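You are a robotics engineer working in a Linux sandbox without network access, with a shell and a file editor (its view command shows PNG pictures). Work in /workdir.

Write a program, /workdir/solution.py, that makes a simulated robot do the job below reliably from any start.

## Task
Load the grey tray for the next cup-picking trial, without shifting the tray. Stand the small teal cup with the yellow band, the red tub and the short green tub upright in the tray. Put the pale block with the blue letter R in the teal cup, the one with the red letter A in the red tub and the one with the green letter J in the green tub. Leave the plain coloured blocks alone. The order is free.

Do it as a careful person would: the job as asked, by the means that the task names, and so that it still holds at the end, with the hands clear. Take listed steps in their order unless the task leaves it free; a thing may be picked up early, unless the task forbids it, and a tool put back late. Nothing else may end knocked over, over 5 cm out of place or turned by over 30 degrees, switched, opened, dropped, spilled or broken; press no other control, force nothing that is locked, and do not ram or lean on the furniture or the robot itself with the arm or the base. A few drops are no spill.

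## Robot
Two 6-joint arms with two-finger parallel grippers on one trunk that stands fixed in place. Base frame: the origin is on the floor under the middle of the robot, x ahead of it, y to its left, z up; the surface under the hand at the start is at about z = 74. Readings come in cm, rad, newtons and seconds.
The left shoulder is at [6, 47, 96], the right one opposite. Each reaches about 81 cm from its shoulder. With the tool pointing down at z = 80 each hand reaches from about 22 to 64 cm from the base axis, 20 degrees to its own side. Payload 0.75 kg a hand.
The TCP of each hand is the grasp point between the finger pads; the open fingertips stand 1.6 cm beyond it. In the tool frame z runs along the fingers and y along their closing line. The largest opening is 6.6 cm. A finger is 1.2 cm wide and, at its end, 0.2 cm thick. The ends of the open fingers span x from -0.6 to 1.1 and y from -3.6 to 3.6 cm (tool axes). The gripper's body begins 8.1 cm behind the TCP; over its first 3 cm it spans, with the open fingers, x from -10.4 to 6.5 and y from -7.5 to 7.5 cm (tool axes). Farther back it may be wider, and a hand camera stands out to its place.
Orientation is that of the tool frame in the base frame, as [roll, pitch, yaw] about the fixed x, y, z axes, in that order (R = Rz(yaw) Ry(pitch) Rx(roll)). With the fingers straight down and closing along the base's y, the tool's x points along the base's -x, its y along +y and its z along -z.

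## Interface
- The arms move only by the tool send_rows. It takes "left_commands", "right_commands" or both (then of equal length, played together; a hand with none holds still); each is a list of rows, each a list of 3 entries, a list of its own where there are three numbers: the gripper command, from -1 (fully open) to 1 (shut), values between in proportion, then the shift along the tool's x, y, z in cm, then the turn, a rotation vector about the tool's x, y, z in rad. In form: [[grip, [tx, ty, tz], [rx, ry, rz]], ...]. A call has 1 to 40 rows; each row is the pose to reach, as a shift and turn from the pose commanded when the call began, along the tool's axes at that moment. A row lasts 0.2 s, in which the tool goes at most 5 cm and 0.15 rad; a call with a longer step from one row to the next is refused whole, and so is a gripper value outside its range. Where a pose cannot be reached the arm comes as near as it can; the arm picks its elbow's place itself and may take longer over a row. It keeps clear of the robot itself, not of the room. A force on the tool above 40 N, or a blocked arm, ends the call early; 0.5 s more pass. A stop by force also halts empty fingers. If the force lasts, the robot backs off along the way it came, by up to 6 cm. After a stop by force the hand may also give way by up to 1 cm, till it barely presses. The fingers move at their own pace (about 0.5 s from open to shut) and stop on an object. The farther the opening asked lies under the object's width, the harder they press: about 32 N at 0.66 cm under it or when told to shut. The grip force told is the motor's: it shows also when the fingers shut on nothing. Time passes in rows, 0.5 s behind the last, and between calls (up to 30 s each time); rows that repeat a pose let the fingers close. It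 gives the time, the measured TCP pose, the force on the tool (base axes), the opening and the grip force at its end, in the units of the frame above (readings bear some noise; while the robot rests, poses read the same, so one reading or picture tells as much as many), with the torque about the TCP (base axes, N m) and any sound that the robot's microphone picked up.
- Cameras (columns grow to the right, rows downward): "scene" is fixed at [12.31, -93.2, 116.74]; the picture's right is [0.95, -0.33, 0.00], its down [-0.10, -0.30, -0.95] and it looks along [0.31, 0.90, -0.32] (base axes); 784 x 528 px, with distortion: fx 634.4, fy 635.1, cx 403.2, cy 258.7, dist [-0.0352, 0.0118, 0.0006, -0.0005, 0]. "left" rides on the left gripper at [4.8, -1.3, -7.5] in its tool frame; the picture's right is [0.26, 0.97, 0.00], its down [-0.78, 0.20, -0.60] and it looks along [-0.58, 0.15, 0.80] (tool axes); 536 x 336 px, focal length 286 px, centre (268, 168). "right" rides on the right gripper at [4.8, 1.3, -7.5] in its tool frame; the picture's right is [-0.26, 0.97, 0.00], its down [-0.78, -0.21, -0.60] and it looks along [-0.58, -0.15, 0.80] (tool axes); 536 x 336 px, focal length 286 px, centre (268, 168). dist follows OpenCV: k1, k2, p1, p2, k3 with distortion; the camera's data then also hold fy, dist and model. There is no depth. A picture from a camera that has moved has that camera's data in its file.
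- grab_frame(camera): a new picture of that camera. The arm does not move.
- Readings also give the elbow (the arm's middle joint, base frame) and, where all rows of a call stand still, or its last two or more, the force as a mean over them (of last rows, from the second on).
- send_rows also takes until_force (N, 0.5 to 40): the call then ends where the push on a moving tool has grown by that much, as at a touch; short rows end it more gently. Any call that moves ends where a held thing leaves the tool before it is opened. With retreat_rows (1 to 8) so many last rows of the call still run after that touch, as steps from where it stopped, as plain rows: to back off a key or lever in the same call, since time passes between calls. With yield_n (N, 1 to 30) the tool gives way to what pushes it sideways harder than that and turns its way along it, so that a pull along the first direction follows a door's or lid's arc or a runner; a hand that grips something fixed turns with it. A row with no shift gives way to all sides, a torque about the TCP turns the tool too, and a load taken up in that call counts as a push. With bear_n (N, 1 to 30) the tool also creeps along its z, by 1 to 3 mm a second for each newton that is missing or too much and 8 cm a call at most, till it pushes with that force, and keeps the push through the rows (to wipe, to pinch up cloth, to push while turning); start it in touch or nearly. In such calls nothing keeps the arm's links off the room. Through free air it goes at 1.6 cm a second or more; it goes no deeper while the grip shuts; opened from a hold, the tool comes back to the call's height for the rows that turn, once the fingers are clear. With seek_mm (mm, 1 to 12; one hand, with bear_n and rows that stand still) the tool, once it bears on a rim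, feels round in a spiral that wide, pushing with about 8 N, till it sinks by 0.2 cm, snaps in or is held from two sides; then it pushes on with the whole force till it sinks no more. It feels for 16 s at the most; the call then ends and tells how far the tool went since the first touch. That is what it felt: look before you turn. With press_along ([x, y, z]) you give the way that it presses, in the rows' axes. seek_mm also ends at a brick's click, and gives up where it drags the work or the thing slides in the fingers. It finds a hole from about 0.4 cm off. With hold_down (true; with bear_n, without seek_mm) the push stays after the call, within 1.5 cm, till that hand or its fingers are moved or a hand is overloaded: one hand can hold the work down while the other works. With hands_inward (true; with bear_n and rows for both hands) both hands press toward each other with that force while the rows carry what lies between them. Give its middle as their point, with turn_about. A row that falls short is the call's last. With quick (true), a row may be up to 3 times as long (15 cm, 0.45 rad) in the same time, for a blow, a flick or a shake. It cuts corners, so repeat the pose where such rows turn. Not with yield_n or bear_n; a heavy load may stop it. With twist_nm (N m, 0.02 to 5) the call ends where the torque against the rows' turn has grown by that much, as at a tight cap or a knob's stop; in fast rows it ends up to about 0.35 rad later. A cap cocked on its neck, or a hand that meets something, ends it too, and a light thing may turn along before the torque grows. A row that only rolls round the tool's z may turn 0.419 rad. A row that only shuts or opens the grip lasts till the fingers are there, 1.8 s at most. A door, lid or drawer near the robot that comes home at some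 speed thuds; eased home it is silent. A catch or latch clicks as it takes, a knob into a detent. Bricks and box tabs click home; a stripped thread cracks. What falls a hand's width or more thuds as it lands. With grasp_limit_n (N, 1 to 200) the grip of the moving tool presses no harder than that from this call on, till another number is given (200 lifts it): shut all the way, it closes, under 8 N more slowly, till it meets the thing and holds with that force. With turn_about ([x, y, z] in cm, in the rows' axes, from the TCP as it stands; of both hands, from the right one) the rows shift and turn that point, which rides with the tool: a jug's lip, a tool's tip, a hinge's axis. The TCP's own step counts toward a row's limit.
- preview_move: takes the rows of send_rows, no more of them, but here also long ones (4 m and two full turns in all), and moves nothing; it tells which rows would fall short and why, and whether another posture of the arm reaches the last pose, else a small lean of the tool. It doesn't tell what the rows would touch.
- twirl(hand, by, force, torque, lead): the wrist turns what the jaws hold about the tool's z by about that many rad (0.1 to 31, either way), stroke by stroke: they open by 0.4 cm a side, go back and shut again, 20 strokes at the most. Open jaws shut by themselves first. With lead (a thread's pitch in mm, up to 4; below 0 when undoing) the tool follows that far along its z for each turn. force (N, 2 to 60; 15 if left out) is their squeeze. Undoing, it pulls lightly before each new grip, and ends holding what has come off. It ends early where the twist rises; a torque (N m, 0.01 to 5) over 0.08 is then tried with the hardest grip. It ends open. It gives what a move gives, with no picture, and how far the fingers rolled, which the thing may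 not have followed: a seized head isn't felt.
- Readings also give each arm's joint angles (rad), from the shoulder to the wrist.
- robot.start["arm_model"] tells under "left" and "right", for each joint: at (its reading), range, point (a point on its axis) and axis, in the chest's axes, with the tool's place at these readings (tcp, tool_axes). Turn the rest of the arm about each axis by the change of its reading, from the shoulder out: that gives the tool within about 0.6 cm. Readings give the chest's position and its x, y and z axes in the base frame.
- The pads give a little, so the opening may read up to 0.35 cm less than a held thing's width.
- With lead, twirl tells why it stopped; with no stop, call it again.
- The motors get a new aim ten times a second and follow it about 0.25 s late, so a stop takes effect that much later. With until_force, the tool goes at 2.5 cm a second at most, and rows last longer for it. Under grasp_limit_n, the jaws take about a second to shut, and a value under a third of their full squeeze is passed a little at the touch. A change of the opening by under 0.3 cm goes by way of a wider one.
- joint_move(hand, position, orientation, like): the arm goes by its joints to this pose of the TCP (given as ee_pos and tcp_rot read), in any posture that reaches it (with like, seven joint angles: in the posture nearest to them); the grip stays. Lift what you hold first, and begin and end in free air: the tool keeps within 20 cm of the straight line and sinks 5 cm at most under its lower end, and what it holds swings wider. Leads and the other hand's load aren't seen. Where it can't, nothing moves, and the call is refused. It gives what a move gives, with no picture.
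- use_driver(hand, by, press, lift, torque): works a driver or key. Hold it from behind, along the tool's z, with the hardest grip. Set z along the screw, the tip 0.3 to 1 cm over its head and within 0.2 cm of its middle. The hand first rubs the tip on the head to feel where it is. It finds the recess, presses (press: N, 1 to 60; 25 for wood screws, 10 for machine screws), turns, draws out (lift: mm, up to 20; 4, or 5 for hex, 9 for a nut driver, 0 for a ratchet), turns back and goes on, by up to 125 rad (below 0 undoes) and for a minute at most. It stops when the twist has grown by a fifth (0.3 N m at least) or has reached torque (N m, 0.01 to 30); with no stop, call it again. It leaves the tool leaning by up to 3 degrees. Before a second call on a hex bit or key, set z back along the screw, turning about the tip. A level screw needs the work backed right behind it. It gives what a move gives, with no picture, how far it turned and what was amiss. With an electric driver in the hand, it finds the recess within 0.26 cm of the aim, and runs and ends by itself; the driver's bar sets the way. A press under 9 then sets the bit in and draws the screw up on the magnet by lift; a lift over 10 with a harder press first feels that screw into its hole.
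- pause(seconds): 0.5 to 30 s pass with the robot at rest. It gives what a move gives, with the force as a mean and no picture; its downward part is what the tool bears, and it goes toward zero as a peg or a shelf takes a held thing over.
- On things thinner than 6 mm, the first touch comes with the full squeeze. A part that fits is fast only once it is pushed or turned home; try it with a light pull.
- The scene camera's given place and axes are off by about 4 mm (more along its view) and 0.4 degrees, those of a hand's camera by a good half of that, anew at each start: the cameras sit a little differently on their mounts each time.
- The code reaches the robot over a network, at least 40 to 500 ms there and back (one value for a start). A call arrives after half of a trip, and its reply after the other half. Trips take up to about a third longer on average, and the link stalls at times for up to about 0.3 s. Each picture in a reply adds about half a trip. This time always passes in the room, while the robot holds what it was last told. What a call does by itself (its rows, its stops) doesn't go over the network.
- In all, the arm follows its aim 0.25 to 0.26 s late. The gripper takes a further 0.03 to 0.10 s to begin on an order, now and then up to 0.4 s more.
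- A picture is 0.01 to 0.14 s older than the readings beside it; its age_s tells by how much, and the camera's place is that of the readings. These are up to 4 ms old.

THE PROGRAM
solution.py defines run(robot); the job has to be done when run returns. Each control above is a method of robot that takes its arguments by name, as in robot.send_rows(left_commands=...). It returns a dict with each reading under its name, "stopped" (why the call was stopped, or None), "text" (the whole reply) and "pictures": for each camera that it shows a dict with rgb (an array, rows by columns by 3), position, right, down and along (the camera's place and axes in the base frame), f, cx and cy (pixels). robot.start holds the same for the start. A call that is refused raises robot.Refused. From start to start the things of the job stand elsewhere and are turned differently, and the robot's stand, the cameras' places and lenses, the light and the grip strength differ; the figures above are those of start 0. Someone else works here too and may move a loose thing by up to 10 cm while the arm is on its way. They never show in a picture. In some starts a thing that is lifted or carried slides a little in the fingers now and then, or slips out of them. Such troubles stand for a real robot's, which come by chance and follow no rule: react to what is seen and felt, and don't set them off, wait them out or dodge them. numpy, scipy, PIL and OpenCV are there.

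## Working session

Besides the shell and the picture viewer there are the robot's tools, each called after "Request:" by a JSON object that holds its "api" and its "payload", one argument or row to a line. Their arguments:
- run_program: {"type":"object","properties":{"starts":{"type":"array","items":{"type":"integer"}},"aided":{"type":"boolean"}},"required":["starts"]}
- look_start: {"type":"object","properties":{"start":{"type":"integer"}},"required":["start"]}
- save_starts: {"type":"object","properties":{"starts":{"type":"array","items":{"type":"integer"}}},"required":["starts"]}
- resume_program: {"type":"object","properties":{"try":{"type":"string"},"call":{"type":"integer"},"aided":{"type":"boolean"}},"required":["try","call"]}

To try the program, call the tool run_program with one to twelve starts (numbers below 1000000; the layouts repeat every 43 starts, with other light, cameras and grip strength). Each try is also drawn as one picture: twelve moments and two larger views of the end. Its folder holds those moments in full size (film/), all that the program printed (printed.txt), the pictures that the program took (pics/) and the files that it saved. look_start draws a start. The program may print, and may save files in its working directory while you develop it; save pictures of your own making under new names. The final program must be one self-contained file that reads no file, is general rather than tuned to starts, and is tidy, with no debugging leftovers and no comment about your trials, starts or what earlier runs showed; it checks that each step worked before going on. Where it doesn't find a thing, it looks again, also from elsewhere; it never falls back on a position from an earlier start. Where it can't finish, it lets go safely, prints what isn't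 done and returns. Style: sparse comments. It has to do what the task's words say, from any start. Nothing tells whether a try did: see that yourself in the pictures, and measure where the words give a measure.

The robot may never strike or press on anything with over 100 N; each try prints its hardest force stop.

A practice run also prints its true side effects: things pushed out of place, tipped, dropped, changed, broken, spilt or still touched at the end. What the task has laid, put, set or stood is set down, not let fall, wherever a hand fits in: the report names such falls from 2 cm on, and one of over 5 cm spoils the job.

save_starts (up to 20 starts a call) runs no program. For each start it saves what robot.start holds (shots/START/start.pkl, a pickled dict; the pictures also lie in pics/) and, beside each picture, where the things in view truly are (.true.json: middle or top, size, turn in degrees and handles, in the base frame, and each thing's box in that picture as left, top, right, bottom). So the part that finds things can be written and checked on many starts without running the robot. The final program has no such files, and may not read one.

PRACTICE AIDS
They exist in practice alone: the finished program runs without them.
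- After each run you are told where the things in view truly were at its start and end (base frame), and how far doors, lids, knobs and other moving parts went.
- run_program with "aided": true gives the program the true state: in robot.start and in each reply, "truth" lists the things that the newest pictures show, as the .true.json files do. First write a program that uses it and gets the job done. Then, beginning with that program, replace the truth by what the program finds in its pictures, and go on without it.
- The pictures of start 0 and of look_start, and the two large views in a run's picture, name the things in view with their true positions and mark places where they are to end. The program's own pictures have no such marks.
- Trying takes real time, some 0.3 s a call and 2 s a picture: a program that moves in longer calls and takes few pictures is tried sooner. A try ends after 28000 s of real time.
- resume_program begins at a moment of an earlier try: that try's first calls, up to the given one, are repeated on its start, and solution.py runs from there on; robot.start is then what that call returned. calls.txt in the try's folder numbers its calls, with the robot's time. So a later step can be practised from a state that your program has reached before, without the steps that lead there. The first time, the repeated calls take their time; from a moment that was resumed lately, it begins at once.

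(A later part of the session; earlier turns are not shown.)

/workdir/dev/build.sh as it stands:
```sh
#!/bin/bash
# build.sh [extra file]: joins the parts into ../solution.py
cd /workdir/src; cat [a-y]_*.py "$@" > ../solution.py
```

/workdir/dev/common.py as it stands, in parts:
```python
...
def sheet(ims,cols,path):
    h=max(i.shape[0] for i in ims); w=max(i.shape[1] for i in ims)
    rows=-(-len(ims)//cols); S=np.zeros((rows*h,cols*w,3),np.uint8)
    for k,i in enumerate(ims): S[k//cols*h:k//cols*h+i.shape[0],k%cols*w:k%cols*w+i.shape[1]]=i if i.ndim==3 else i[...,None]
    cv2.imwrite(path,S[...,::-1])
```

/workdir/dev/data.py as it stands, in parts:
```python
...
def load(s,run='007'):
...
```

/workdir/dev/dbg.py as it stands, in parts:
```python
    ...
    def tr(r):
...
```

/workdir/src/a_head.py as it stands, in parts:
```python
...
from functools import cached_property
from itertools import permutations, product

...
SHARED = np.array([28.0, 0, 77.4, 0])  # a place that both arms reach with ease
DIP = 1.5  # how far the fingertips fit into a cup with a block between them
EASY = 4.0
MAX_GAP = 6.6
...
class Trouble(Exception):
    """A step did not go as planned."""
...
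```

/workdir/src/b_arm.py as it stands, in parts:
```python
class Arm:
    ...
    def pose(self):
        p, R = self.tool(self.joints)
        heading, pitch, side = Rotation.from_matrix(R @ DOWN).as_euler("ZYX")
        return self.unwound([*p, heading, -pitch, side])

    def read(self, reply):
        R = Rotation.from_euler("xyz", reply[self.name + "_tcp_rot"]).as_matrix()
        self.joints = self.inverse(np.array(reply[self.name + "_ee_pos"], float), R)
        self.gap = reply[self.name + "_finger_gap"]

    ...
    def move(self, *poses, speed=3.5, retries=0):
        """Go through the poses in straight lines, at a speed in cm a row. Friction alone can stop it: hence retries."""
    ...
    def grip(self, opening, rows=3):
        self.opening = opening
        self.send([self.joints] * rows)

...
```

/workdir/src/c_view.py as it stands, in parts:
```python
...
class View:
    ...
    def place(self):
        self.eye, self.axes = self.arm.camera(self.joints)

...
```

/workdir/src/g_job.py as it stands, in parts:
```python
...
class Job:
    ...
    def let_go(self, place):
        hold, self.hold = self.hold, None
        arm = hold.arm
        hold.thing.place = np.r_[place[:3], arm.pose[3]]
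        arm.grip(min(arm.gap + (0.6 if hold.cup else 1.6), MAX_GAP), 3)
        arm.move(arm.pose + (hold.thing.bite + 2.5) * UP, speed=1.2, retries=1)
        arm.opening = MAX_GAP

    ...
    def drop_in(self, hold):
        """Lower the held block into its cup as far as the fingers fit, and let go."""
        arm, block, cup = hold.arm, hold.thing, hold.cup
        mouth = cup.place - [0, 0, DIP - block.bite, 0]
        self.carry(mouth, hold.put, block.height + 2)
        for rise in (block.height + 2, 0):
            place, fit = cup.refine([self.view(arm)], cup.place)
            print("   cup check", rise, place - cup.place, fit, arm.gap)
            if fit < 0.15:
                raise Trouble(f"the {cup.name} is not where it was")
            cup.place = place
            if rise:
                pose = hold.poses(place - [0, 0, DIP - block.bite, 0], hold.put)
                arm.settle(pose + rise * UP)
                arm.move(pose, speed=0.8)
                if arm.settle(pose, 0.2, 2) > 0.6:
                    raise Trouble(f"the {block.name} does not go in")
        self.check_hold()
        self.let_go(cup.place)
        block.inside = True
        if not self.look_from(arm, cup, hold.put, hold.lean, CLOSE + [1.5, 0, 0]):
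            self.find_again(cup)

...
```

View /workdir/runs/010_start0/film.png

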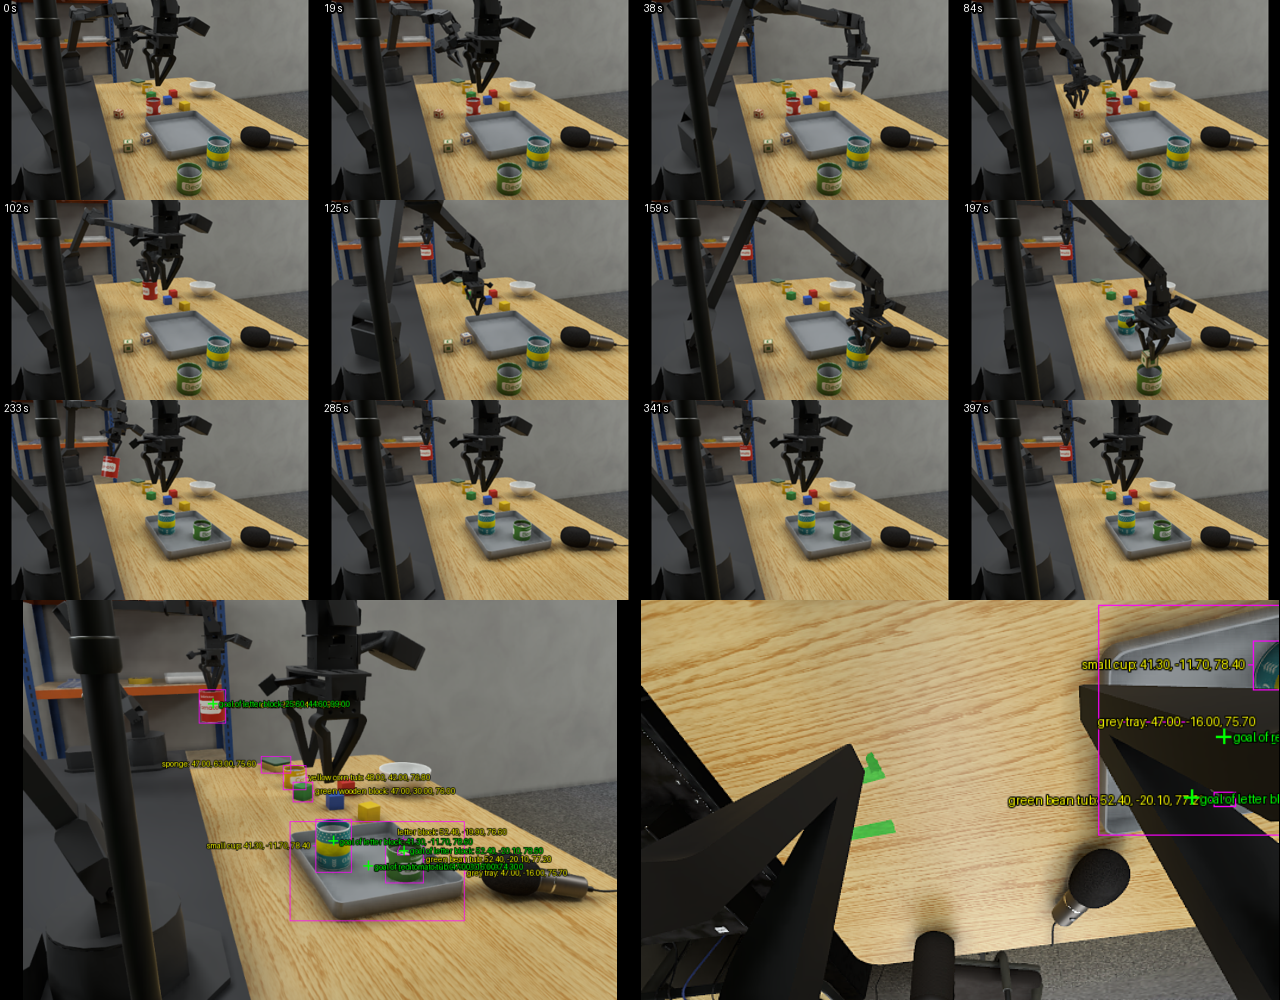

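```bash
cd /workdir; python - <<'E'
import re
s=open('src/a_head.py').read()
s=s.replace("DIP = 1.5 ","DIP = 1.1 ").replace("from itertools import permutations, product","from itertools import product")
open('src/a_head.py','w').write(s)
s=open('src/g_job.py').read()
s=s.replace("""        hold, self.hold = self.hold, None
        arm = hold.arm
        hold.thing.place = np.r_[place[:3], arm.pose[3]]
        arm.grip(min(arm.gap + (0.6 if hold.cup else 1.6), MAX_GAP), 3)
        arm.move(""","""        hold, arm = self.hold, self.hold.arm
        if place is None:
            # Narrow again before rising, or the fingers may lift the cup from within.
            arm.grip(arm.gap + 0.45)
            arm.grip(2.4)
            if arm.gap > hold.thing.GAPS[0]:
                raise Trouble(f"the {hold.thing.name} did not drop")
        else:
            hold.thing.place = np.r_[place[:3], arm.pose[3]]
            arm.grip(arm.gap + 1.6)
        self.hold = None
        arm.move(""")
s=s.replace("self.let_go(cup.place)","self.let_go(None)")
open('src/g_job.py','w').write(s)
E
cd dev; ./build.sh ../dev/dbg.py; cd ..; python -c "import solution"
```

```text
(no output)
```

Request:
{"api": "run_program", "payload": {
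  "starts": [0,1,2,3,4,5],
  "aided": true
}}

```text
start 0: the program ran to its end; ended at 286 s after 166 calls; force stops 0; side effects: none; picture: runs/011_start0/film.png
truly, at the start (base frame, cm): green bean tub middle [36.1, -44.3, 76.8], turned 100.0 degrees; grey tray top [47.0, -16.0, 74.3], turned -90.0 degrees; letter block middle [24.5, -20.1, 75.7], turned 170.0 degrees; small cup middle [49.0, -37.1, 78.0], turned 24.0 degrees; letter block middle [31.6, -17.1, 75.7], turned 102.0 degrees; red tomato tub middle [41.3, 6.4, 78.0], turned -179.0 degrees; letter block middle [25.9, 10.2, 75.7], turned 136.0 degrees; grey tray middle [47.0, -16.0, 75.7], turned -90.0 degrees; yellow wooden block middle [58.0, 9.0, 76.0], turned -76.0 degrees; blue wooden block middle [53.0, 20.0, 76.0], turned -93.0 degrees; green wooden block middle [47.0, 30.0, 76.0], turned -59.0 degrees
truly, at the end (base frame, cm): green bean tub middle [41.4, -19.9, 77.2], turned 136.0 degrees; grey tray top [47.0, -16.0, 74.3], turned -90.0 degrees; letter block middle [41.4, -19.5, 76.6], turned 37.0 degrees; small cup middle [52.5, -24.3, 78.4], turned 41.0 degrees; red tomato tub middle [46.9, -7.5, 78.4], turned -178.0 degrees; letter block middle [46.9, -7.5, 76.6], turned 128.0 degrees; yellow corn tub middle [48.0, 42.0, 76.8], turned -60.0 degrees; green wooden block middle [47.0, 30.0, 76.0], turned -59.0 degrees; sponge middle [47.0, 63.0, 75.6]; grey tray middle [47.0, -16.0, 75.7], turned -90.0 degrees
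truly, parts that move: microphone mute button slides from 0 (shut) to 2 (open) mm: -0 at the start, -0 to -0 on the way, -0 at the end
Trying again: the red tub is not where it was
[]

start 1: the program ran to its end; ended at 327 s after 148 calls; force stops 0; side effects: none; picture: runs/011_start1/film.png
truly, at the start (base frame, cm): green bean tub middle [33.6, -32.2, 76.8], turned 131.0 degrees; grey tray top [47.0, -11.0, 74.3], turned -90.0 degrees; letter block middle [21.9, 2.0, 75.7], turned 163.0 degrees; small cup middle [47.4, -34.3, 78.0], turned -11.0 degrees; letter block middle [28.5, -14.9, 75.7], turned 83.0 degrees; red tomato tub middle [39.5, 19.8, 78.0], turned -133.0 degrees; letter block middle [23.8, 19.9, 75.7], turned -93.0 degrees; grey tray middle [47.0, -11.0, 75.7], turned -90.0 degrees; yellow wooden block middle [58.0, 14.0, 76.0], turned -76.0 degrees; foam windscreen middle [67.0, -26.7, 77.7], turned -26.0 degrees; microphone middle [72.5, -29.4, 76.8], turned -26.0 degrees; green wooden block middle [47.0, 35.0, 76.0], turned -59.0 degrees
truly, at the end (base frame, cm): green bean tub middle [41.5, -19.5, 77.2], turned 133.0 degrees; grey tray top [47.0, -11.0, 74.3], turned -90.0 degrees; letter block middle [41.2, -19.7, 76.6], turned -143.0 degrees; small cup middle [52.5, -19.2, 78.4], turned 8.0 degrees; red tomato tub middle [41.7, -2.6, 78.4], turned -110.0 degrees; letter block middle [41.3, -2.6, 76.6], turned 72.0 degrees; blue wooden block middle [53.0, 25.0, 76.0], turned -93.0 degrees
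truly, parts that move: microphone mute button slides from 0 (shut) to 2 (open) mm: -0 at the start, -0 to -0 on the way, -0 at the end
[]

start 2: the program ran to its end; ended at 288 s after 148 calls; force stops 0; side effects: none; picture: runs/011_start2/film.png
truly, at the start (base frame, cm): green bean tub middle [25.5, -44.6, 76.8], turned -68.0 degrees; grey tray top [52.0, -16.0, 74.3], turned -90.0 degrees; letter block middle [26.5, -12.2, 75.7], turned -146.0 degrees; small cup middle [39.1, -44.0, 78.0], turned -60.0 degrees; letter block middle [35.7, -10.3, 75.7], turned -110.0 degrees; red tomato tub middle [54.2, 6.6, 78.0], turned -141.0 degrees; letter block middle [40.1, 7.9, 75.7], turned -149.0 degrees; grey tray middle [52.0, -16.0, 75.7], turned -90.0 degrees; yellow wooden block middle [63.0, 9.0, 76.0], turned -76.0 degrees; blue wooden block middle [58.0, 20.0, 76.0], turned -93.0 degrees; green wooden block middle [52.0, 30.0, 76.0], turned -59.0 degrees
truly, at the end (base frame, cm): green bean tub middle [52.1, -24.5, 77.2], turned -31.0 degrees; grey tray top [52.0, -16.0, 74.3], turned -90.0 degrees; letter block middle [51.9, -24.3, 76.6], turned 146.0 degrees; small cup middle [46.4, -16.2, 78.4], turned -25.0 degrees; letter block middle [46.5, -16.1, 76.6], turned 126.0 degrees; red tomato tub middle [46.0, -7.8, 78.4], turned 164.0 degrees; green wooden block middle [52.0, 30.0, 76.0], turned -59.0 degrees
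truly, parts that move: microphone mute button slides from 0 (shut) to 2 (open) mm: -0 at the start, -0 to -0 on the way, -0 at the end
[]

start 3: the program ran to its end; ended at 478 s after 221 calls; force stops 0; side effects: none; picture: runs/011_start3/film.png
truly, at the start (base frame, cm): green bean tub middle [45.5, -35.7, 76.8], turned -74.0 degrees; grey tray top [57.0, -11.0, 74.3], turned -90.0 degrees; letter block middle [27.9, -15.1, 75.7], turned -140.0 degrees; small cup middle [62.6, -33.5, 78.0], turned 63.0 degrees; letter block middle [26.6, -25.4, 75.7], turned 1.0 degrees; red tomato tub middle [48.6, 20.9, 78.0], turned 77.0 degrees; letter block middle [32.1, -1.9, 75.7], turned -164.0 degrees; grey tray middle [57.0, -11.0, 75.7], turned -90.0 degrees; yellow wooden block middle [68.0, 14.0, 76.0], turned -76.0 degrees; blue wooden block middle [63.0, 25.0, 76.0], turned -93.0 degrees
truly, at the end (base frame, cm): green bean tub middle [57.0, -19.5, 77.2], turned -41.0 degrees; grey tray top [57.0, -11.0, 74.3], turned -90.0 degrees; letter block middle [56.6, -19.6, 76.6], turned -127.0 degrees; small cup middle [51.4, -15.1, 78.4], turned 82.0 degrees; red tomato tub middle [50.6, -2.6, 78.4], turned 17.0 degrees; yellow corn tub middle [58.0, 47.0, 76.8], turned -60.0 degrees; green wooden block middle [57.0, 35.0, 76.0], turned -59.0 degrees
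truly, parts that move: microphone mute button slides from 0 (shut) to 2 (open) mm: -0 at the start, -0 to -0 on the way, -0 at the end
Trying again: the block A is not where it was
Trying again: the tray has been moved
Trying again: the tray has been moved
[]

start 4: the program ran to its end; ended at 436 s after 229 calls; force stops 0; side effects: none; picture: runs/011_start4/film.png
truly, at the start (base frame, cm): green bean tub middle [33.8, -27.3, 76.8], turned -153.0 degrees; grey tray top [55.4, -5.2, 74.3], turned 180.0 degrees; letter block middle [29.1, -17.2, 75.7], turned -63.0 degrees; small cup middle [35.9, -43.8, 78.0], turned 160.0 degrees; letter block middle [22.8, -12.2, 75.7], turned 162.0 degrees; red tomato tub middle [45.1, 19.4, 78.0], turned -108.0 degrees; letter block middle [28.0, 15.1, 75.7], turned -95.0 degrees; foam windscreen middle [67.0, -26.7, 77.7], turned -26.0 degrees; grey tray middle [55.4, -5.2, 75.7], turned 180.0 degrees; yellow wooden block middle [58.0, 14.0, 76.0], turned -76.0 degrees
truly, at the end (base frame, cm): green bean tub middle [55.3, -10.5, 77.2], turned -173.0 degrees; grey tray top [55.4, -5.2, 74.3], turned 180.0 degrees; letter block middle [54.7, -10.5, 76.6], turned -64.0 degrees; small cup middle [47.0, -10.6, 78.4], turned -166.0 degrees; red tomato tub middle [47.3, 0.5, 78.4], turned -123.0 degrees; yellow corn tub middle [48.0, 47.0, 76.8], turned -60.0 degrees; green wooden block middle [47.0, 35.0, 76.0], turned -59.0 degrees; blue wooden block middle [53.0, 25.0, 76.0], turned -93.0 degrees; red wooden block middle [60.0, 35.0, 76.0], turned -90.0 degrees
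truly, parts that move: microphone mute button slides from 0 (shut) to 2 (open) mm: -0 at the start, -0 to -0 on the way, -0 at the end
Trying again: nothing that is left to do is in sight and in reach
Trying again: nothing that is left to do is in sight and in reach
Trying again: nothing that is left to do is in sight and in reach
Trying again: nothing that is left to do is in sight and in reach
['red tub']

start 5: the program ran to its end; ended at 283 s after 144 calls; force stops 0; side effects: none; picture: runs/011_start5/film.png
truly, at the start (base frame, cm): green bean tub middle [31.7, -33.3, 76.8], turned 124.0 degrees; grey tray top [60.1, -9.9, 74.3], turned -172.0 degrees; letter block middle [23.7, -3.1, 75.7], turned 87.0 degrees; small cup middle [50.3, -37.4, 78.0], turned 64.0 degrees; letter block middle [35.6, -16.7, 75.7], turned -144.0 degrees; red tomato tub middle [40.8, 17.0, 78.0], turned -150.0 degrees; letter block middle [37.6, 7.1, 75.7], turned -46.0 degrees; yellow wooden block middle [63.0, 9.0, 76.0], turned -76.0 degrees; blue wooden block middle [58.0, 20.0, 76.0], turned -93.0 degrees; grey tray middle [60.1, -9.9, 75.7], turned -172.0 degrees; green wooden block middle [52.0, 30.0, 76.0], turned -59.0 degrees
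truly, at the end (base frame, cm): green bean tub middle [60.7, -15.2, 77.2], turned 103.0 degrees; grey tray top [60.1, -9.9, 74.3], turned -172.0 degrees; letter block middle [60.8, -15.4, 76.6], turned -68.0 degrees; small cup middle [52.2, -16.2, 78.4], turned 102.0 degrees; red tomato tub middle [50.6, -4.8, 78.4], turned -111.0 degrees; letter block middle [50.8, -4.6, 76.6], turned 5.0 degrees; yellow corn tub middle [53.0, 42.0, 76.8], turned -60.0 degrees; green wooden block middle [52.0, 30.0, 76.0], turned -59.0 degrees; sponge middle [52.0, 63.0, 75.6]
truly, parts that move: microphone mute button slides from 0 (shut) to 2 (open) mm: -0 at the start, -0 to -0 on the way, -0 at the end
Trying again: the red tub is not where it was
[]
```

```bash
cd /workdir; cat > dev/tr.sh <<'E'
#!/bin/bash
# tr.sh run start : the short trace
grep -E '>>|MISSED|saw|force|blocked|left the' /workdir/runs/$1_start$2/trace.txt | cut -c1-170
E
chmod +x dev/tr.sh; dev/tr.sh 011 4; echo; dev/tr.sh 011 3
```

```text
>> plan block A left 0.05 0 0.0 [45.3 19.5 82.2  0. ] 4.62738898038469 5.654866776461628
       saw block A [28.23 15.23 77.4  -0.07] [0.76] 
       saw block A [28.2  15.21 77.4  -0.1 ] [0.79] 
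>>    cup check 5.4 [ 0.07 -0.04  0.    0.  ] 0.5048672601164532 3.31
>>    cup check 0 [0. 0. 0. 0.] 0.5537509358501317 3.31
       saw red tub [45.36 19.5  82.1   0.  ] [0.82] [np.True_]
>> plan red tub left 0.28 0.35 3.2 [47.1  0.4 82.4  0. ] 5.654866776461628 5.340707511102648
       saw red tub [45.33 19.54 82.1   0.  ] [0.86] [None]
       saw red tub [45.33 19.54 82.1   0.  ] [0.88] [np.True_]
       saw red tub [47.6   0.53 82.4   0.  ] [0.8] [np.True_]
>> plan block R right 0.58 -0.15 0.0 [ 36.14 -43.66  82.2    0.  ] 5.969119456780721 0.0
       saw block R [ 23.09 -12.09  77.4    1.27] [0.69] 
       saw block R [ 23.02 -12.04  77.4    1.27] [0.74] 
>>    cup check 5.4 [ 0.07 -0.03  0.    0.  ] 0.40846579544329703 3.28
>>    cup check 0 [-0.07  0.    0.    0.  ] 0.6924838626382758 3.28
       saw teal cup [ 36.21 -43.73  82.1    0.  ] [0.82] [np.True_]
>> plan teal cup right 0.01 0 3.2 [ 47.1 -10.6  82.4   0. ] 0.0 0.6283185307179586
       saw teal cup [ 36.25 -43.77  82.1    0.  ] [0.81] [np.True_]
       saw teal cup [ 36.15 -43.73  82.1    0.  ] [0.79] [np.True_]
       saw teal cup [ 47.36 -10.47  82.4    0.  ] [0.86] [np.True_]
>> plan block J right 0.01 0 0.0 [ 34.04 -27.19  79.7    0.  ] 0.4735987755982988 0.6283185307179586
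       saw block J [ 29.39 -17.05  77.4    0.47] [0.75] 
       saw block J [ 29.39 -17.02  77.4    0.47] [0.79] 
>>    cup check 5.4 [0.03 0.04 0.   0.  ] 0.44127175928823115 3.28
>>    cup check 0 [0. 0. 0. 0.] 0.48060978923108527 3.28
       saw green tub [ 34.14 -27.19  79.6    0.  ] [0.83] [np.True_]
>> plan green tub right 0.71 0.35 3.2 [ 55.6 -10.6  79.9   0. ] 1.2566370614359172 0.9424777960769379
       saw green tub [ 34.11 -27.06  79.6    0.  ] [0.87] [np.True_]
       saw green tub [ 34.04 -27.13  79.6    0.  ] [0.8] [np.True_]
       saw green tub [ 55.63 -10.24  79.9    0.  ] [0.85] [np.True_]
       saw red tub [47.62  0.55 82.4   0.  ] [0.72] [np.False_]
       saw teal cup [ 47.32 -10.47  82.4    0.  ] [0.78] [np.True_]
       saw green tub [ 55.63 -10.34  79.9    0.  ] [0.68] [np.True_]
>> Trying again: nothing that is left to do is in sight and in reach
>> Trying again: nothing that is left to do is in sight and in reach
>> Trying again: nothing that is left to do is in sight and in reach
>> Trying again: nothing that is left to do is in sight and in reach
>> ['red tub']

>> plan block A left 0.26 0 0.0 [48.86 20.66 82.2   0.  ] 5.011454830783555 5.654866776461628
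       saw block A [32.27 -2.06 77.4   0.3 ] [0.71] 
       MISSED block A [32.27 -2.06 77.4   0.3 ] [0.] 
       saw block A [26.93 -8.58 77.4   0.3 ] [0.64] 
>> Trying again: the block A is not where it was
>> plan block A left 0.87 0.15 0.0 [48.86 20.66 82.2   0.  ] 5.011454830783555 5.654866776461628
       saw block A [26.93 -8.59 77.4   0.3 ] [0.75] 
       saw block A [27.   -8.54 77.4   0.28] [0.73] 
>>    cup check 5.4 [-0.06  0.    0.    0.  ] 0.49694792540678856 3.29
>>    cup check 0 [-0.03  0.    0.    0.  ] 0.4369282499975649 3.29
       saw red tub [48.86 20.62 82.1   0.  ] [0.81] [np.True_]
>> plan red tub left 1.2 0.65 3.2 [51.4 -2.8 82.4  0. ] 0.0 5.340707511102648
       saw red tub [49.04 20.69 82.1   0.  ] [0.74] [None]
       saw red tub [48.88 20.66 82.1   0.  ] [0.78] [None]
       saw red tub [50.82 -3.   82.4   0.  ] [0.72] [None]
>> plan block R right 0.75 0.15 0.0 [ 62.54 -33.78  82.2    0.  ] 1.5857963267948965 0.3141592653589793
       saw block R [ 26.61 -25.59  77.4    0.01] [0.62] 
       saw block R [ 26.61 -25.57  77.4    0.  ] [0.69] 
>>    cup check 5.4 [0.07 0.   0.   0.  ] 0.5592920303990417 3.29
>>    cup check 0 [-0.1  -0.07  0.    0.  ] 0.4924216433964517 3.29
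       saw teal cup [ 62.61 -33.78  82.1    0.  ] [0.81] [np.True_]
>> plan teal cup right 0.08 0.2 -3.2 [ 51.4  -15.55  82.4    0.  ] 0.3141592653589793 0.6283185307179586
       saw teal cup [ 62.55 -33.78  82.1    0.  ] [0.83] [np.True_]
       saw teal cup [ 62.55 -33.78  82.1    0.  ] [0.81] [np.True_]
       saw teal cup [ 51.56 -15.25  82.4    0.  ] [0.84] [np.True_]
>> plan block J right 0.01 0 0.0 [ 45.53 -35.92  79.7    0.  ] 0.7131317007977318 0.3141592653589793
>> Trying again: the tray has been moved
>> plan block J right 0.01 0 0.0 [ 45.5  -35.93  79.7    0.  ] 0.6981317007977318 0.3141592653589793
       saw block J [ 27.93 -15.3   77.4    0.7 ] [0.75] 
>> Trying again: the tray has been moved
>> plan block J right 0.01 0 0.0 [ 45.5  -35.93  79.7    0.  ] 0.7131317007977318 0.3141592653589793
       saw block J [ 27.93 -15.29  77.4    0.7 ] [0.75] 
       saw block J [ 27.95 -15.29  77.4    0.7 ] [0.8] 
>>    cup check 5.4 [-0.03  0.03  0.    0.  ] 0.33968391982268503 3.29
>>    cup check 0 [ 0.03 -0.03  0.    0.  ] 0.5614740848281828 3.29
       saw green tub [ 45.49 -35.9   79.6    0.  ] [0.8] [np.True_]
>> plan green tub right 0.21 0.2 3.2 [ 56.9 -19.9  79.9   0. ] 0.3141592653589793 0.9424777960769379
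       saw green tub [ 45.46 -35.9   79.6    0.  ] [0.83] [np.True_]
       saw green tub [ 45.46 -35.86  79.6    0.  ] [0.82] [np.True_]
       saw green tub [ 57.03 -19.77  79.9    0.  ] [0.85] [np.True_]
       saw red tub [50.69 -2.84 82.4   0.  ] [0.75] [np.True_]
       saw teal cup [ 51.48 -15.28  82.4    0.  ] [0.7] [np.True_]
       saw green tub [ 57.06 -19.77  79.9    0.  ] [0.65] [np.True_]
>> []
```

```bash
cd /workdir; cat dev/data.py dev/common.py; grep -n -B3 'np.False_' runs/011_start4/trace.txt | cut -c1-150; grep -n -B3 'tray has' runs/011_start3/trace.txt | cut -c1-150; ls runs/011_start4 runs/011_start4/pics | head -20
```

```text
import sys; sys.path.insert(0,'..')
import pickle,glob,time
import numpy as np
import solution as S
from solution import *
from common import sheet
np.set_printoptions(precision=2,suppress=True,linewidth=220)
class Rb: pass
def load(s,run='007'):
    d=pickle.load(open(f'../runs/{run}_start{s}/log.pkl','rb'))
    rb=Rb(); rb.start=d['start']
    arms=[Arm(rb,'left'),Arm(rb,'right')]
    for a,e in zip(arms,d['err']): a.errors=e
    sv,cl=[],[]
    for tag,name,gap,pic,th in d['log']:
        a=arms[name=='right']; a.gap=gap
        v=View(a,pic); v.tag=tag; v.truth=th
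        (sv if tag=='survey' else cl).append(v)
    for a in arms: a.balance=WOOD/np.median(np.concatenate([v.rgb[rough_wood(v.rgb)][::20] for v in sv if v.arm is a]),0)
    return rb,arms,sv,cl
def things(views):
    out={}
    for v in views:
        for t in v.truth:
            if 'centre' in t: out[(t['name'],tuple(t['centre']))]=t
    return list(out.values())
import numpy as np, cv2, pickle, json
from scipy.spatial.transform import Rotation as Rot
def camR(p): 
    R=np.array([p['right'],p['down'],p['along']],float).T
    u,s,vt=np.linalg.svd(R); return u@vt
def proj(p,X,R=None,t=None):
    R=camR(p) if R is None else R; t=np.array(p['position']) if t is None else t
    c=(np.asarray(X,float)-t)@R
    x=c[...,0]/c[...,2]; y=c[...,1]/c[...,2]
    if p.get('dist') is not None:
        k1,k2,p1,p2,k3=p['dist']; r2=x*x+y*y; s=1+k1*r2+k2*r2*r2+k3*r2**3
        x,y=x*s+2*p1*x*y+p2*(r2+2*x*x), y*s+p1*(r2+2*y*y)+2*p2*x*y
    uv=np.stack([p['f']*x+p['cx'],p.get('fy',p['f'])*y+p['cy']],-1)
    uv[c[...,2]<1]=np.nan
    return uv
def outlines(th):
    out=[]
    for t in th:
        if 'centre' not in t or 'size' not in t: continue
        c=np.array(t['centre']); s=np.array(t['size']); a=np.radians(t['yaw'])
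        if 'tub' in t['name'] or 'cup' in t['name']:
            u=np.linspace(0,2*np.pi,40)
            for z in (-1,1): out.append(c+np.stack([np.cos(u)*s[0]/2,np.sin(u)*s[0]/2,0*u+z*s[2]/2],1))
        elif 'block' in t['name'] or 'tray' in t['name']:
            Rz=Rot.from_euler('z',a).as_matrix()
            for z in (-1,1):
                q=np.array([[1,1,z],[1,-1,z],[-1,-1,z],[-1,1,z],[1,1,z]])*s/2
                q=np.concatenate([np.linspace(q[i],q[i+1],8) for i in range(4)])
                out.append(c+q@Rz.T)
    return out
def draw(im,p,curves,col=(255,0,255),R=None,t=None,sc=1):
    for X in curves:
        uv=proj(p,X,R,t)
        for a,b in zip(uv[:-1],uv[1:]):
            if np.isfinite(a).all() and np.isfinite(b).all() and abs(a).max()<3000 and abs(b).max()<3000:
                cv2.line(im,tuple((a*sc*16).astype(int)),tuple((b*sc*16).astype(int)),col,1,cv2.LINE_AA,4)
    return im
def sheet(ims,cols,path):
    h=max(i.shape[0] for i in ims); w=max(i.shape[1] for i in ims)
    rows=-(-len(ims)//cols); S=np.zeros((rows*h,cols*w,3),np.uint8)
    for k,i in enumerate(ims): S[k//cols*h:k//cols*h+i.shape[0],k%cols*w:k%cols*w+i.shape[1]]=i if i.ndim==3 else i[...,None]
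    cv2.imwrite(path,S[...,::-1])
182- 240.4 r n16 [ 27.72 -44.45 104.1 ] gap 6.58 F[11.3  3.4  3.5]  
183- 243.8 l n14 [ 40.31   9.91 101.3 ] gap 6.58 F[-13.2  15.2  -7.1]  
184-       picture 41 
185:       saw red tub [47.62  0.55 82.4   0.  ] [0.72] [np.False_]
150->> plan block J right 0.01 0 0.0 [ 45.53 -35.92  79.7    0.  ] 0.7131317007977318 0.3141592653589793
151- 249.9 r n11 [ 25.84 -16.81  86.58] gap 6.6 F[1.3 1.6 6.2]  
152-       picture 35 
153:>> Trying again: the tray has been moved
--
187-       saw block J [ 27.93 -15.3   77.4    0.7 ] [0.75] 
188- 327.1 r n 6 [ 27.84 -14.86  80.32] gap 4.99 F[-8.3 -9.5  4.7]  
189-       picture 51 
190:>> Trying again: the tray has been moved
runs/011_start4:
calls.txt
film
film.png
log.pkl
pics
printed.txt
solution.py
trace.txt

runs/011_start4/pics:
000_left.json
000_left.png
000_right.json
000_right.png
000_scene.json
000_scene.png
003_left.json
003_left.png
006_left.json
```

```bash
cd /workdir/dev; cat > v.py <<'E'
import sys,pickle,cv2,numpy as np
from common import sheet
ims=[]
for a in sys.argv[1:]:
    run,s,ks=a.split(':'); d=pickle.load(open(f'../runs/{run}_start{s}/log.pkl','rb'))
    for k in ks.split(','):
        im=np.array(d['log'][int(k)][3]['rgb']); cv2.putText(im,f'{s}:{k}',(5,20),0,0.6,(255,0,255),2); ims.append(im)
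sheet(ims,3 if len(ims)>4 else 2,'../pics/v.png')
E
python v.py 011:4:41,42,43 011:3:35,51,24
```

```text
(no output)
```

View /workdir/pics/v.png

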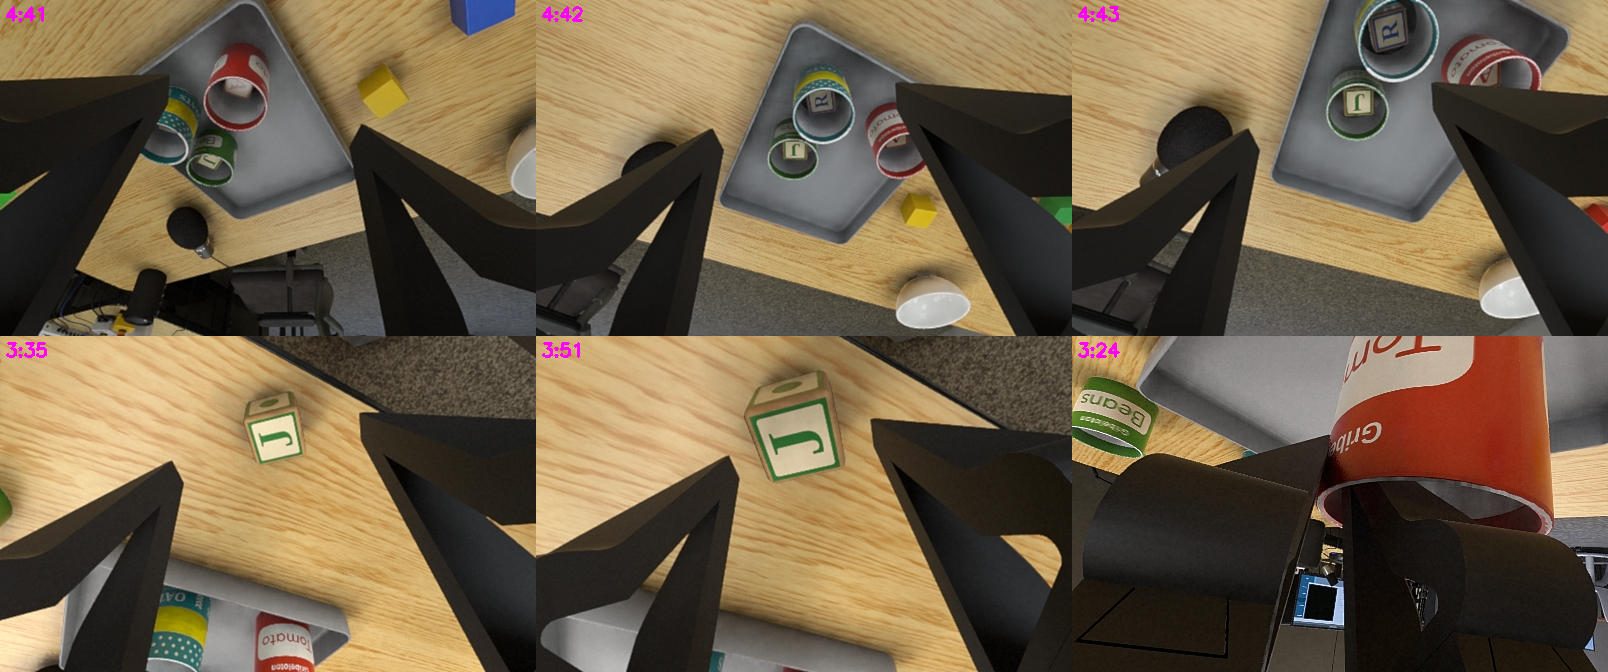

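Request:
{"api": "run_program", "payload": {
  "starts": [6,7,8,9,10,11,12,13],
  "aided": true
}}

```text
start 6: the program ran to its end; ended at 298 s after 147 calls; force stops 0; side effects: none; picture: runs/012_start6/film.png
truly, at the start (base frame, cm): green bean tub middle [30.1, -46.0, 76.8], turned 24.0 degrees; grey tray top [47.5, -20.4, 74.3], turned 90.0 degrees; letter block middle [30.9, -23.8, 75.7], turned -120.0 degrees; small cup middle [41.7, -48.9, 78.0], turned 116.0 degrees; letter block middle [25.3, -16.1, 75.7], turned -132.0 degrees; red tomato tub middle [36.6, 17.0, 78.0], turned 65.0 degrees; letter block middle [24.5, -2.4, 75.7], turned -95.0 degrees; grey tray middle [47.5, -20.4, 75.7], turned 90.0 degrees; yellow wooden block middle [58.0, 9.0, 76.0], turned -76.0 degrees; blue wooden block middle [53.0, 20.0, 76.0], turned -93.0 degrees; green wooden block middle [47.0, 30.0, 76.0], turned -59.0 degrees
truly, at the end (base frame, cm): green bean tub middle [42.0, -20.4, 77.2], turned 60.0 degrees; grey tray top [47.5, -20.4, 74.3], turned 90.0 degrees; letter block middle [42.2, -20.5, 76.6], turned 126.0 degrees; small cup middle [53.0, -20.3, 78.4], turned 152.0 degrees; red tomato tub middle [41.0, -11.8, 78.4], turned -24.0 degrees; yellow corn tub middle [48.0, 42.0, 76.8], turned -60.0 degrees; green wooden block middle [47.0, 30.0, 76.0], turned -59.0 degrees; sponge middle [47.0, 63.0, 75.6]; grey tray middle [47.5, -20.4, 75.7], turned 90.0 degrees
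truly, parts that move: microphone mute button slides from 0 (shut) to 2 (open) mm: -0 at the start, -0 to -0 on the way, -0 at the end
[]

start 7: the program ran to its end; ended at 500 s after 244 calls; force stops 0; side effects: none; picture: runs/012_start7/film.png
truly, at the start (base frame, cm): green bean tub middle [22.6, -34.8, 76.8], turned 52.0 degrees; grey tray top [52.0, -11.0, 74.3], turned -90.0 degrees; letter block middle [25.0, 1.4, 75.7], turned -91.0 degrees; small cup middle [35.0, -40.9, 78.0], turned -78.0 degrees; letter block middle [24.9, -19.0, 75.7], turned -120.0 degrees; red tomato tub middle [43.5, 11.2, 78.0], turned -102.0 degrees; letter block middle [30.0, 8.0, 75.7], turned -63.0 degrees; grey tray middle [52.0, -11.0, 75.7], turned -90.0 degrees; yellow wooden block middle [63.0, 14.0, 76.0], turned -76.0 degrees; blue wooden block middle [58.0, 25.0, 76.0], turned -93.0 degrees; green wooden block middle [52.0, 35.0, 76.0], turned -59.0 degrees
truly, at the end (base frame, cm): green bean tub middle [46.7, -10.9, 77.2], turned 67.0 degrees; grey tray top [52.0, -11.0, 74.3], turned -90.0 degrees; letter block middle [46.8, -10.9, 76.6], turned 18.0 degrees; small cup middle [46.6, -19.2, 78.4], turned -57.0 degrees; red tomato tub middle [46.9, -2.5, 78.4], turned -91.0 degrees; yellow corn tub middle [53.0, 47.0, 76.8], turned -60.0 degrees; green wooden block middle [52.0, 35.0, 76.0], turned -59.0 degrees
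truly, parts that move: yellow pole clamp slides from -547 (shut) to 514 (open) mm: -0 at the start, -0 to -0 on the way, -0 at the end; microphone mute button slides from 0 (shut) to 2 (open) mm: -0 at the start, -0 to -0 on the way, -0 at the end
Trying again: the block J is not where it was
Trying again: nothing that is left to do is in sight and in reach
Trying again: nothing that is left to do is in sight and in reach
Trying again: nothing that is left to do is in sight and in reach
Trying again: nothing that is left to do is in sight and in reach
['red tub']

start 8: the program ran to its end; ended at 284 s after 158 calls; force stops 0; side effects: none; picture: runs/012_start8/film.png
truly, at the start (base frame, cm): green bean tub middle [25.4, -29.1, 76.8], turned -59.0 degrees; grey tray top [52.0, -16.0, 74.3], turned -90.0 degrees; letter block middle [34.4, -5.4, 75.7], turned 150.0 degrees; small cup middle [58.3, -50.0, 78.0], turned -20.0 degrees; letter block middle [31.2, -11.5, 75.7], turned -159.0 degrees; red tomato tub middle [38.6, 12.8, 78.0], turned -116.0 degrees; letter block middle [22.4, -5.0, 75.7], turned 80.0 degrees; grey tray middle [52.0, -16.0, 75.7], turned -90.0 degrees
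truly, at the end (base frame, cm): green bean tub middle [46.6, -11.5, 77.2], turned -59.0 degrees; grey tray top [52.0, -16.0, 74.3], turned -90.0 degrees; letter block middle [46.3, -11.6, 76.6], turned 126.0 degrees; small cup middle [46.5, -20.0, 78.4], turned 16.0 degrees; red tomato tub middle [56.6, -7.8, 78.4], turned -134.0 degrees; letter block middle [56.3, -7.6, 76.6], turned 35.0 degrees; yellow corn tub middle [53.0, 42.0, 76.8], turned -60.0 degrees; green wooden block middle [52.0, 30.0, 76.0], turned -59.0 degrees; sponge middle [52.0, 63.0, 75.6]
truly, parts that move: microphone mute button slides from 0 (shut) to 2 (open) mm: -0 at the start, -0 to -0 on the way, -0 at the end
Trying again: the block R is not where it was
[]

start 9: the program ran to its end; ended at 430 s after 204 calls; force stops 0; side effects: none; picture: runs/012_start9/film.png
truly, at the start (base frame, cm): green bean tub middle [27.3, -38.0, 76.8], turned 1.0 degrees; grey tray top [52.3, -6.6, 74.3], turned 0.0 degrees; letter block middle [23.3, -7.4, 75.7], turned -62.0 degrees; small cup middle [53.3, -35.0, 78.0], turned 133.0 degrees; letter block middle [25.0, -21.6, 75.7], turned 103.0 degrees; red tomato tub middle [42.2, 12.5, 78.0], turned 68.0 degrees; letter block middle [29.2, 4.0, 75.7], turned -53.0 degrees; grey tray middle [52.3, -6.6, 75.7], turned 0.0 degrees
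truly, at the end (base frame, cm): green bean tub middle [27.3, -38.0, 76.8], turned 1.0 degrees; grey tray top [52.3, -6.6, 74.3], turned 0.0 degrees; letter block middle [23.3, -7.4, 75.7], turned -62.0 degrees; small cup middle [43.6, -12.1, 78.4], turned 167.0 degrees; red tomato tub middle [44.0, -1.0, 78.4], turned 84.0 degrees; yellow corn tub middle [53.0, 47.0, 76.8], turned -60.0 degrees; green wooden block middle [52.0, 35.0, 76.0], turned -59.0 degrees
truly, parts that move: microphone mute button slides from 0 (shut) to 2 (open) mm: -0 at the start, -0 to -0 on the way, -0 at the end
Trying again: the tray has been moved
Trying again: the tray has been moved
Trying again: the tray has been moved
Trying again: the tray has been moved
['green tub']

start 10: the program ran to its end; ended at 301 s after 154 calls; force stops 0; side effects: none; picture: runs/012_start10/film.png
truly, at the start (base frame, cm): green bean tub middle [33.7, -45.2, 76.8], turned -112.0 degrees; grey tray top [52.0, -16.0, 74.3], turned -90.0 degrees; letter block middle [27.3, -22.7, 75.7], turned -146.0 degrees; small cup middle [57.8, -43.0, 78.0], turned 118.0 degrees; letter block middle [36.6, -11.4, 75.7], turned -10.0 degrees; red tomato tub middle [40.0, 9.9, 78.0], turned -41.0 degrees; letter block middle [25.8, -7.6, 75.7], turned 67.0 degrees; grey tray middle [52.0, -16.0, 75.7], turned -90.0 degrees
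truly, at the end (base frame, cm): green bean tub middle [52.1, -20.5, 77.2], turned -96.0 degrees; grey tray top [52.0, -16.0, 74.3], turned -90.0 degrees; letter block middle [52.0, -20.6, 76.6], turned -163.0 degrees; small cup middle [46.2, -12.1, 78.4], turned 157.0 degrees; red tomato tub middle [57.5, -12.4, 78.4], turned -81.0 degrees; letter block middle [57.3, -12.4, 76.6], turned 84.0 degrees; yellow corn tub middle [53.0, 42.0, 76.8], turned -60.0 degrees; green wooden block middle [52.0, 30.0, 76.0], turned -59.0 degrees
truly, parts that move: microphone mute button slides from 0 (shut) to 2 (open) mm: -0 at the start, -0 to -0 on the way, -0 at the end
Trying again: the teal cup is not where it was
[]

start 11: the program ran to its end; ended at 530 s after 307 calls; force stops 0; side effects: none; picture: runs/012_start11/film.png
truly, at the start (base frame, cm): green bean tub middle [38.6, -24.5, 76.8], turned 127.0 degrees; grey tray top [57.0, -11.0, 74.3], turned -90.0 degrees; letter block middle [38.5, -9.8, 75.7], turned 44.0 degrees; small cup middle [56.0, -40.5, 78.0], turned 48.0 degrees; letter block middle [26.3, -18.7, 75.7], turned -60.0 degrees; red tomato tub middle [43.6, 12.0, 78.0], turned 1.0 degrees; letter block middle [35.3, 10.9, 75.7], turned -165.0 degrees; grey tray middle [57.0, -11.0, 75.7], turned -90.0 degrees
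truly, at the end (base frame, cm): green bean tub middle [38.6, -24.5, 76.8], turned 127.0 degrees; grey tray top [57.0, -11.0, 74.3], turned -90.0 degrees; letter block middle [38.5, -9.8, 75.7], turned 44.0 degrees; small cup middle [56.0, -40.5, 78.0], turned 48.0 degrees; letter block middle [26.3, -18.7, 75.7], turned -60.0 degrees; red tomato tub middle [51.1, -2.0, 78.4], turned -55.0 degrees; yellow corn tub middle [58.0, 47.0, 76.8], turned -60.0 degrees; green wooden block middle [57.0, 35.0, 76.0], turned -59.0 degrees
truly, parts that move: microphone mute button slides from 0 (shut) to 2 (open) mm: -0 at the start, -0 to -0 on the way, -0 at the end; yellow pole clamp slides from -547 (shut) to 514 (open) mm: -0 at the start, -0 to -0 on the way, -0 at the end
Trying again: the red tub is not where it was
Trying again: the red tub is not where it was
Trying again: the red tub is not where it was
Trying again: the red tub is not where it was
Trying again: the red tub is not where it was
Trying again: the tray has been moved
Trying again: the tray has been moved
Trying again: the tray has been moved
Trying again: the tray has been moved
['teal cup', 'green tub']

start 12: the program ran to its end; ended at 404 s after 205 calls; force stops 0; side effects: none; picture: runs/012_start12/film.png
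truly, at the start (base frame, cm): green bean tub middle [39.3, -36.4, 76.8], turned 133.0 degrees; grey tray top [61.3, -3.5, 74.3], turned -89.0 degrees; letter block middle [32.1, -3.2, 75.7], turned -148.0 degrees; small cup middle [51.1, -26.5, 78.0], turned -169.0 degrees; letter block middle [39.9, -17.1, 75.7], turned -54.0 degrees; red tomato tub middle [54.2, 29.2, 78.0], turned -110.0 degrees; letter block middle [44.6, 14.8, 75.7], turned 159.0 degrees; grey tray middle [61.3, -3.5, 75.7], turned -89.0 degrees
truly, at the end (base frame, cm): green bean tub middle [39.3, -36.4, 76.8], turned 133.0 degrees; letter block middle [32.1, -3.2, 75.7], turned -148.0 degrees; small cup middle [55.6, -11.8, 78.4], turned -133.0 degrees; red tomato tub middle [55.6, 4.9, 78.4], turned -165.0 degrees; yellow pole clamp middle [25.9, -60.0, 61.8], slid to -0.0 (shut -54.7, open 51.4)
truly, parts that move: yellow pole clamp slides from -547 (shut) to 514 (open) mm: -0 at the start, -0 to -0 on the way, -0 at the end; clamp thumb screw turns from 0 (shut) to 180 (open) degrees: 0 at the start, 0 to 0 on the way, 0 at the end
Trying again: the tray has been moved
Trying again: the tray has been moved
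Trying again: the tray has been moved
Trying again: the tray has been moved
['green tub']

start 13: the program ran to its end; ended at 437 s after 238 calls; force stops 0; side effects: none; picture: runs/012_start13/film.png
truly, at the start (base frame, cm): green bean tub middle [34.5, -18.3, 76.8], turned -91.0 degrees; grey tray top [55.6, -8.3, 74.3], turned 84.0 degrees; letter block middle [26.4, 3.3, 75.7], turned -39.0 degrees; small cup middle [42.5, -43.9, 78.0], turned -50.0 degrees; letter block middle [28.2, -27.5, 75.7], turned -140.0 degrees; red tomato tub middle [50.1, 17.1, 78.0], turned -85.0 degrees; letter block middle [36.4, 11.5, 75.7], turned 20.0 degrees; grey tray middle [55.6, -8.3, 75.7], turned 84.0 degrees
truly, at the end (base frame, cm): green bean tub middle [60.3, -17.2, 77.2], turned -49.0 degrees; grey tray top [55.6, -8.3, 74.3], turned 84.0 degrees; letter block middle [60.3, -17.3, 76.6], turned -14.0 degrees; small cup middle [49.7, -16.0, 78.4], turned -19.0 degrees; red tomato tub middle [51.2, 0.9, 78.4], turned -65.0 degrees; yellow corn tub middle [58.0, 47.0, 76.8], turned -60.0 degrees; green wooden block middle [57.0, 35.0, 76.0], turned -59.0 degrees
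truly, parts that move: microphone mute button slides from 0 (shut) to 2 (open) mm: -0 at the start, -0 to -0 on the way, -0 at the end
Trying again: nothing that is left to do is in sight and in reach
Trying again: nothing that is left to do is in sight and in reach
Trying again: nothing that is left to do is in sight and in reach
Trying again: nothing that is left to do is in sight and in reach
['red tub']
```

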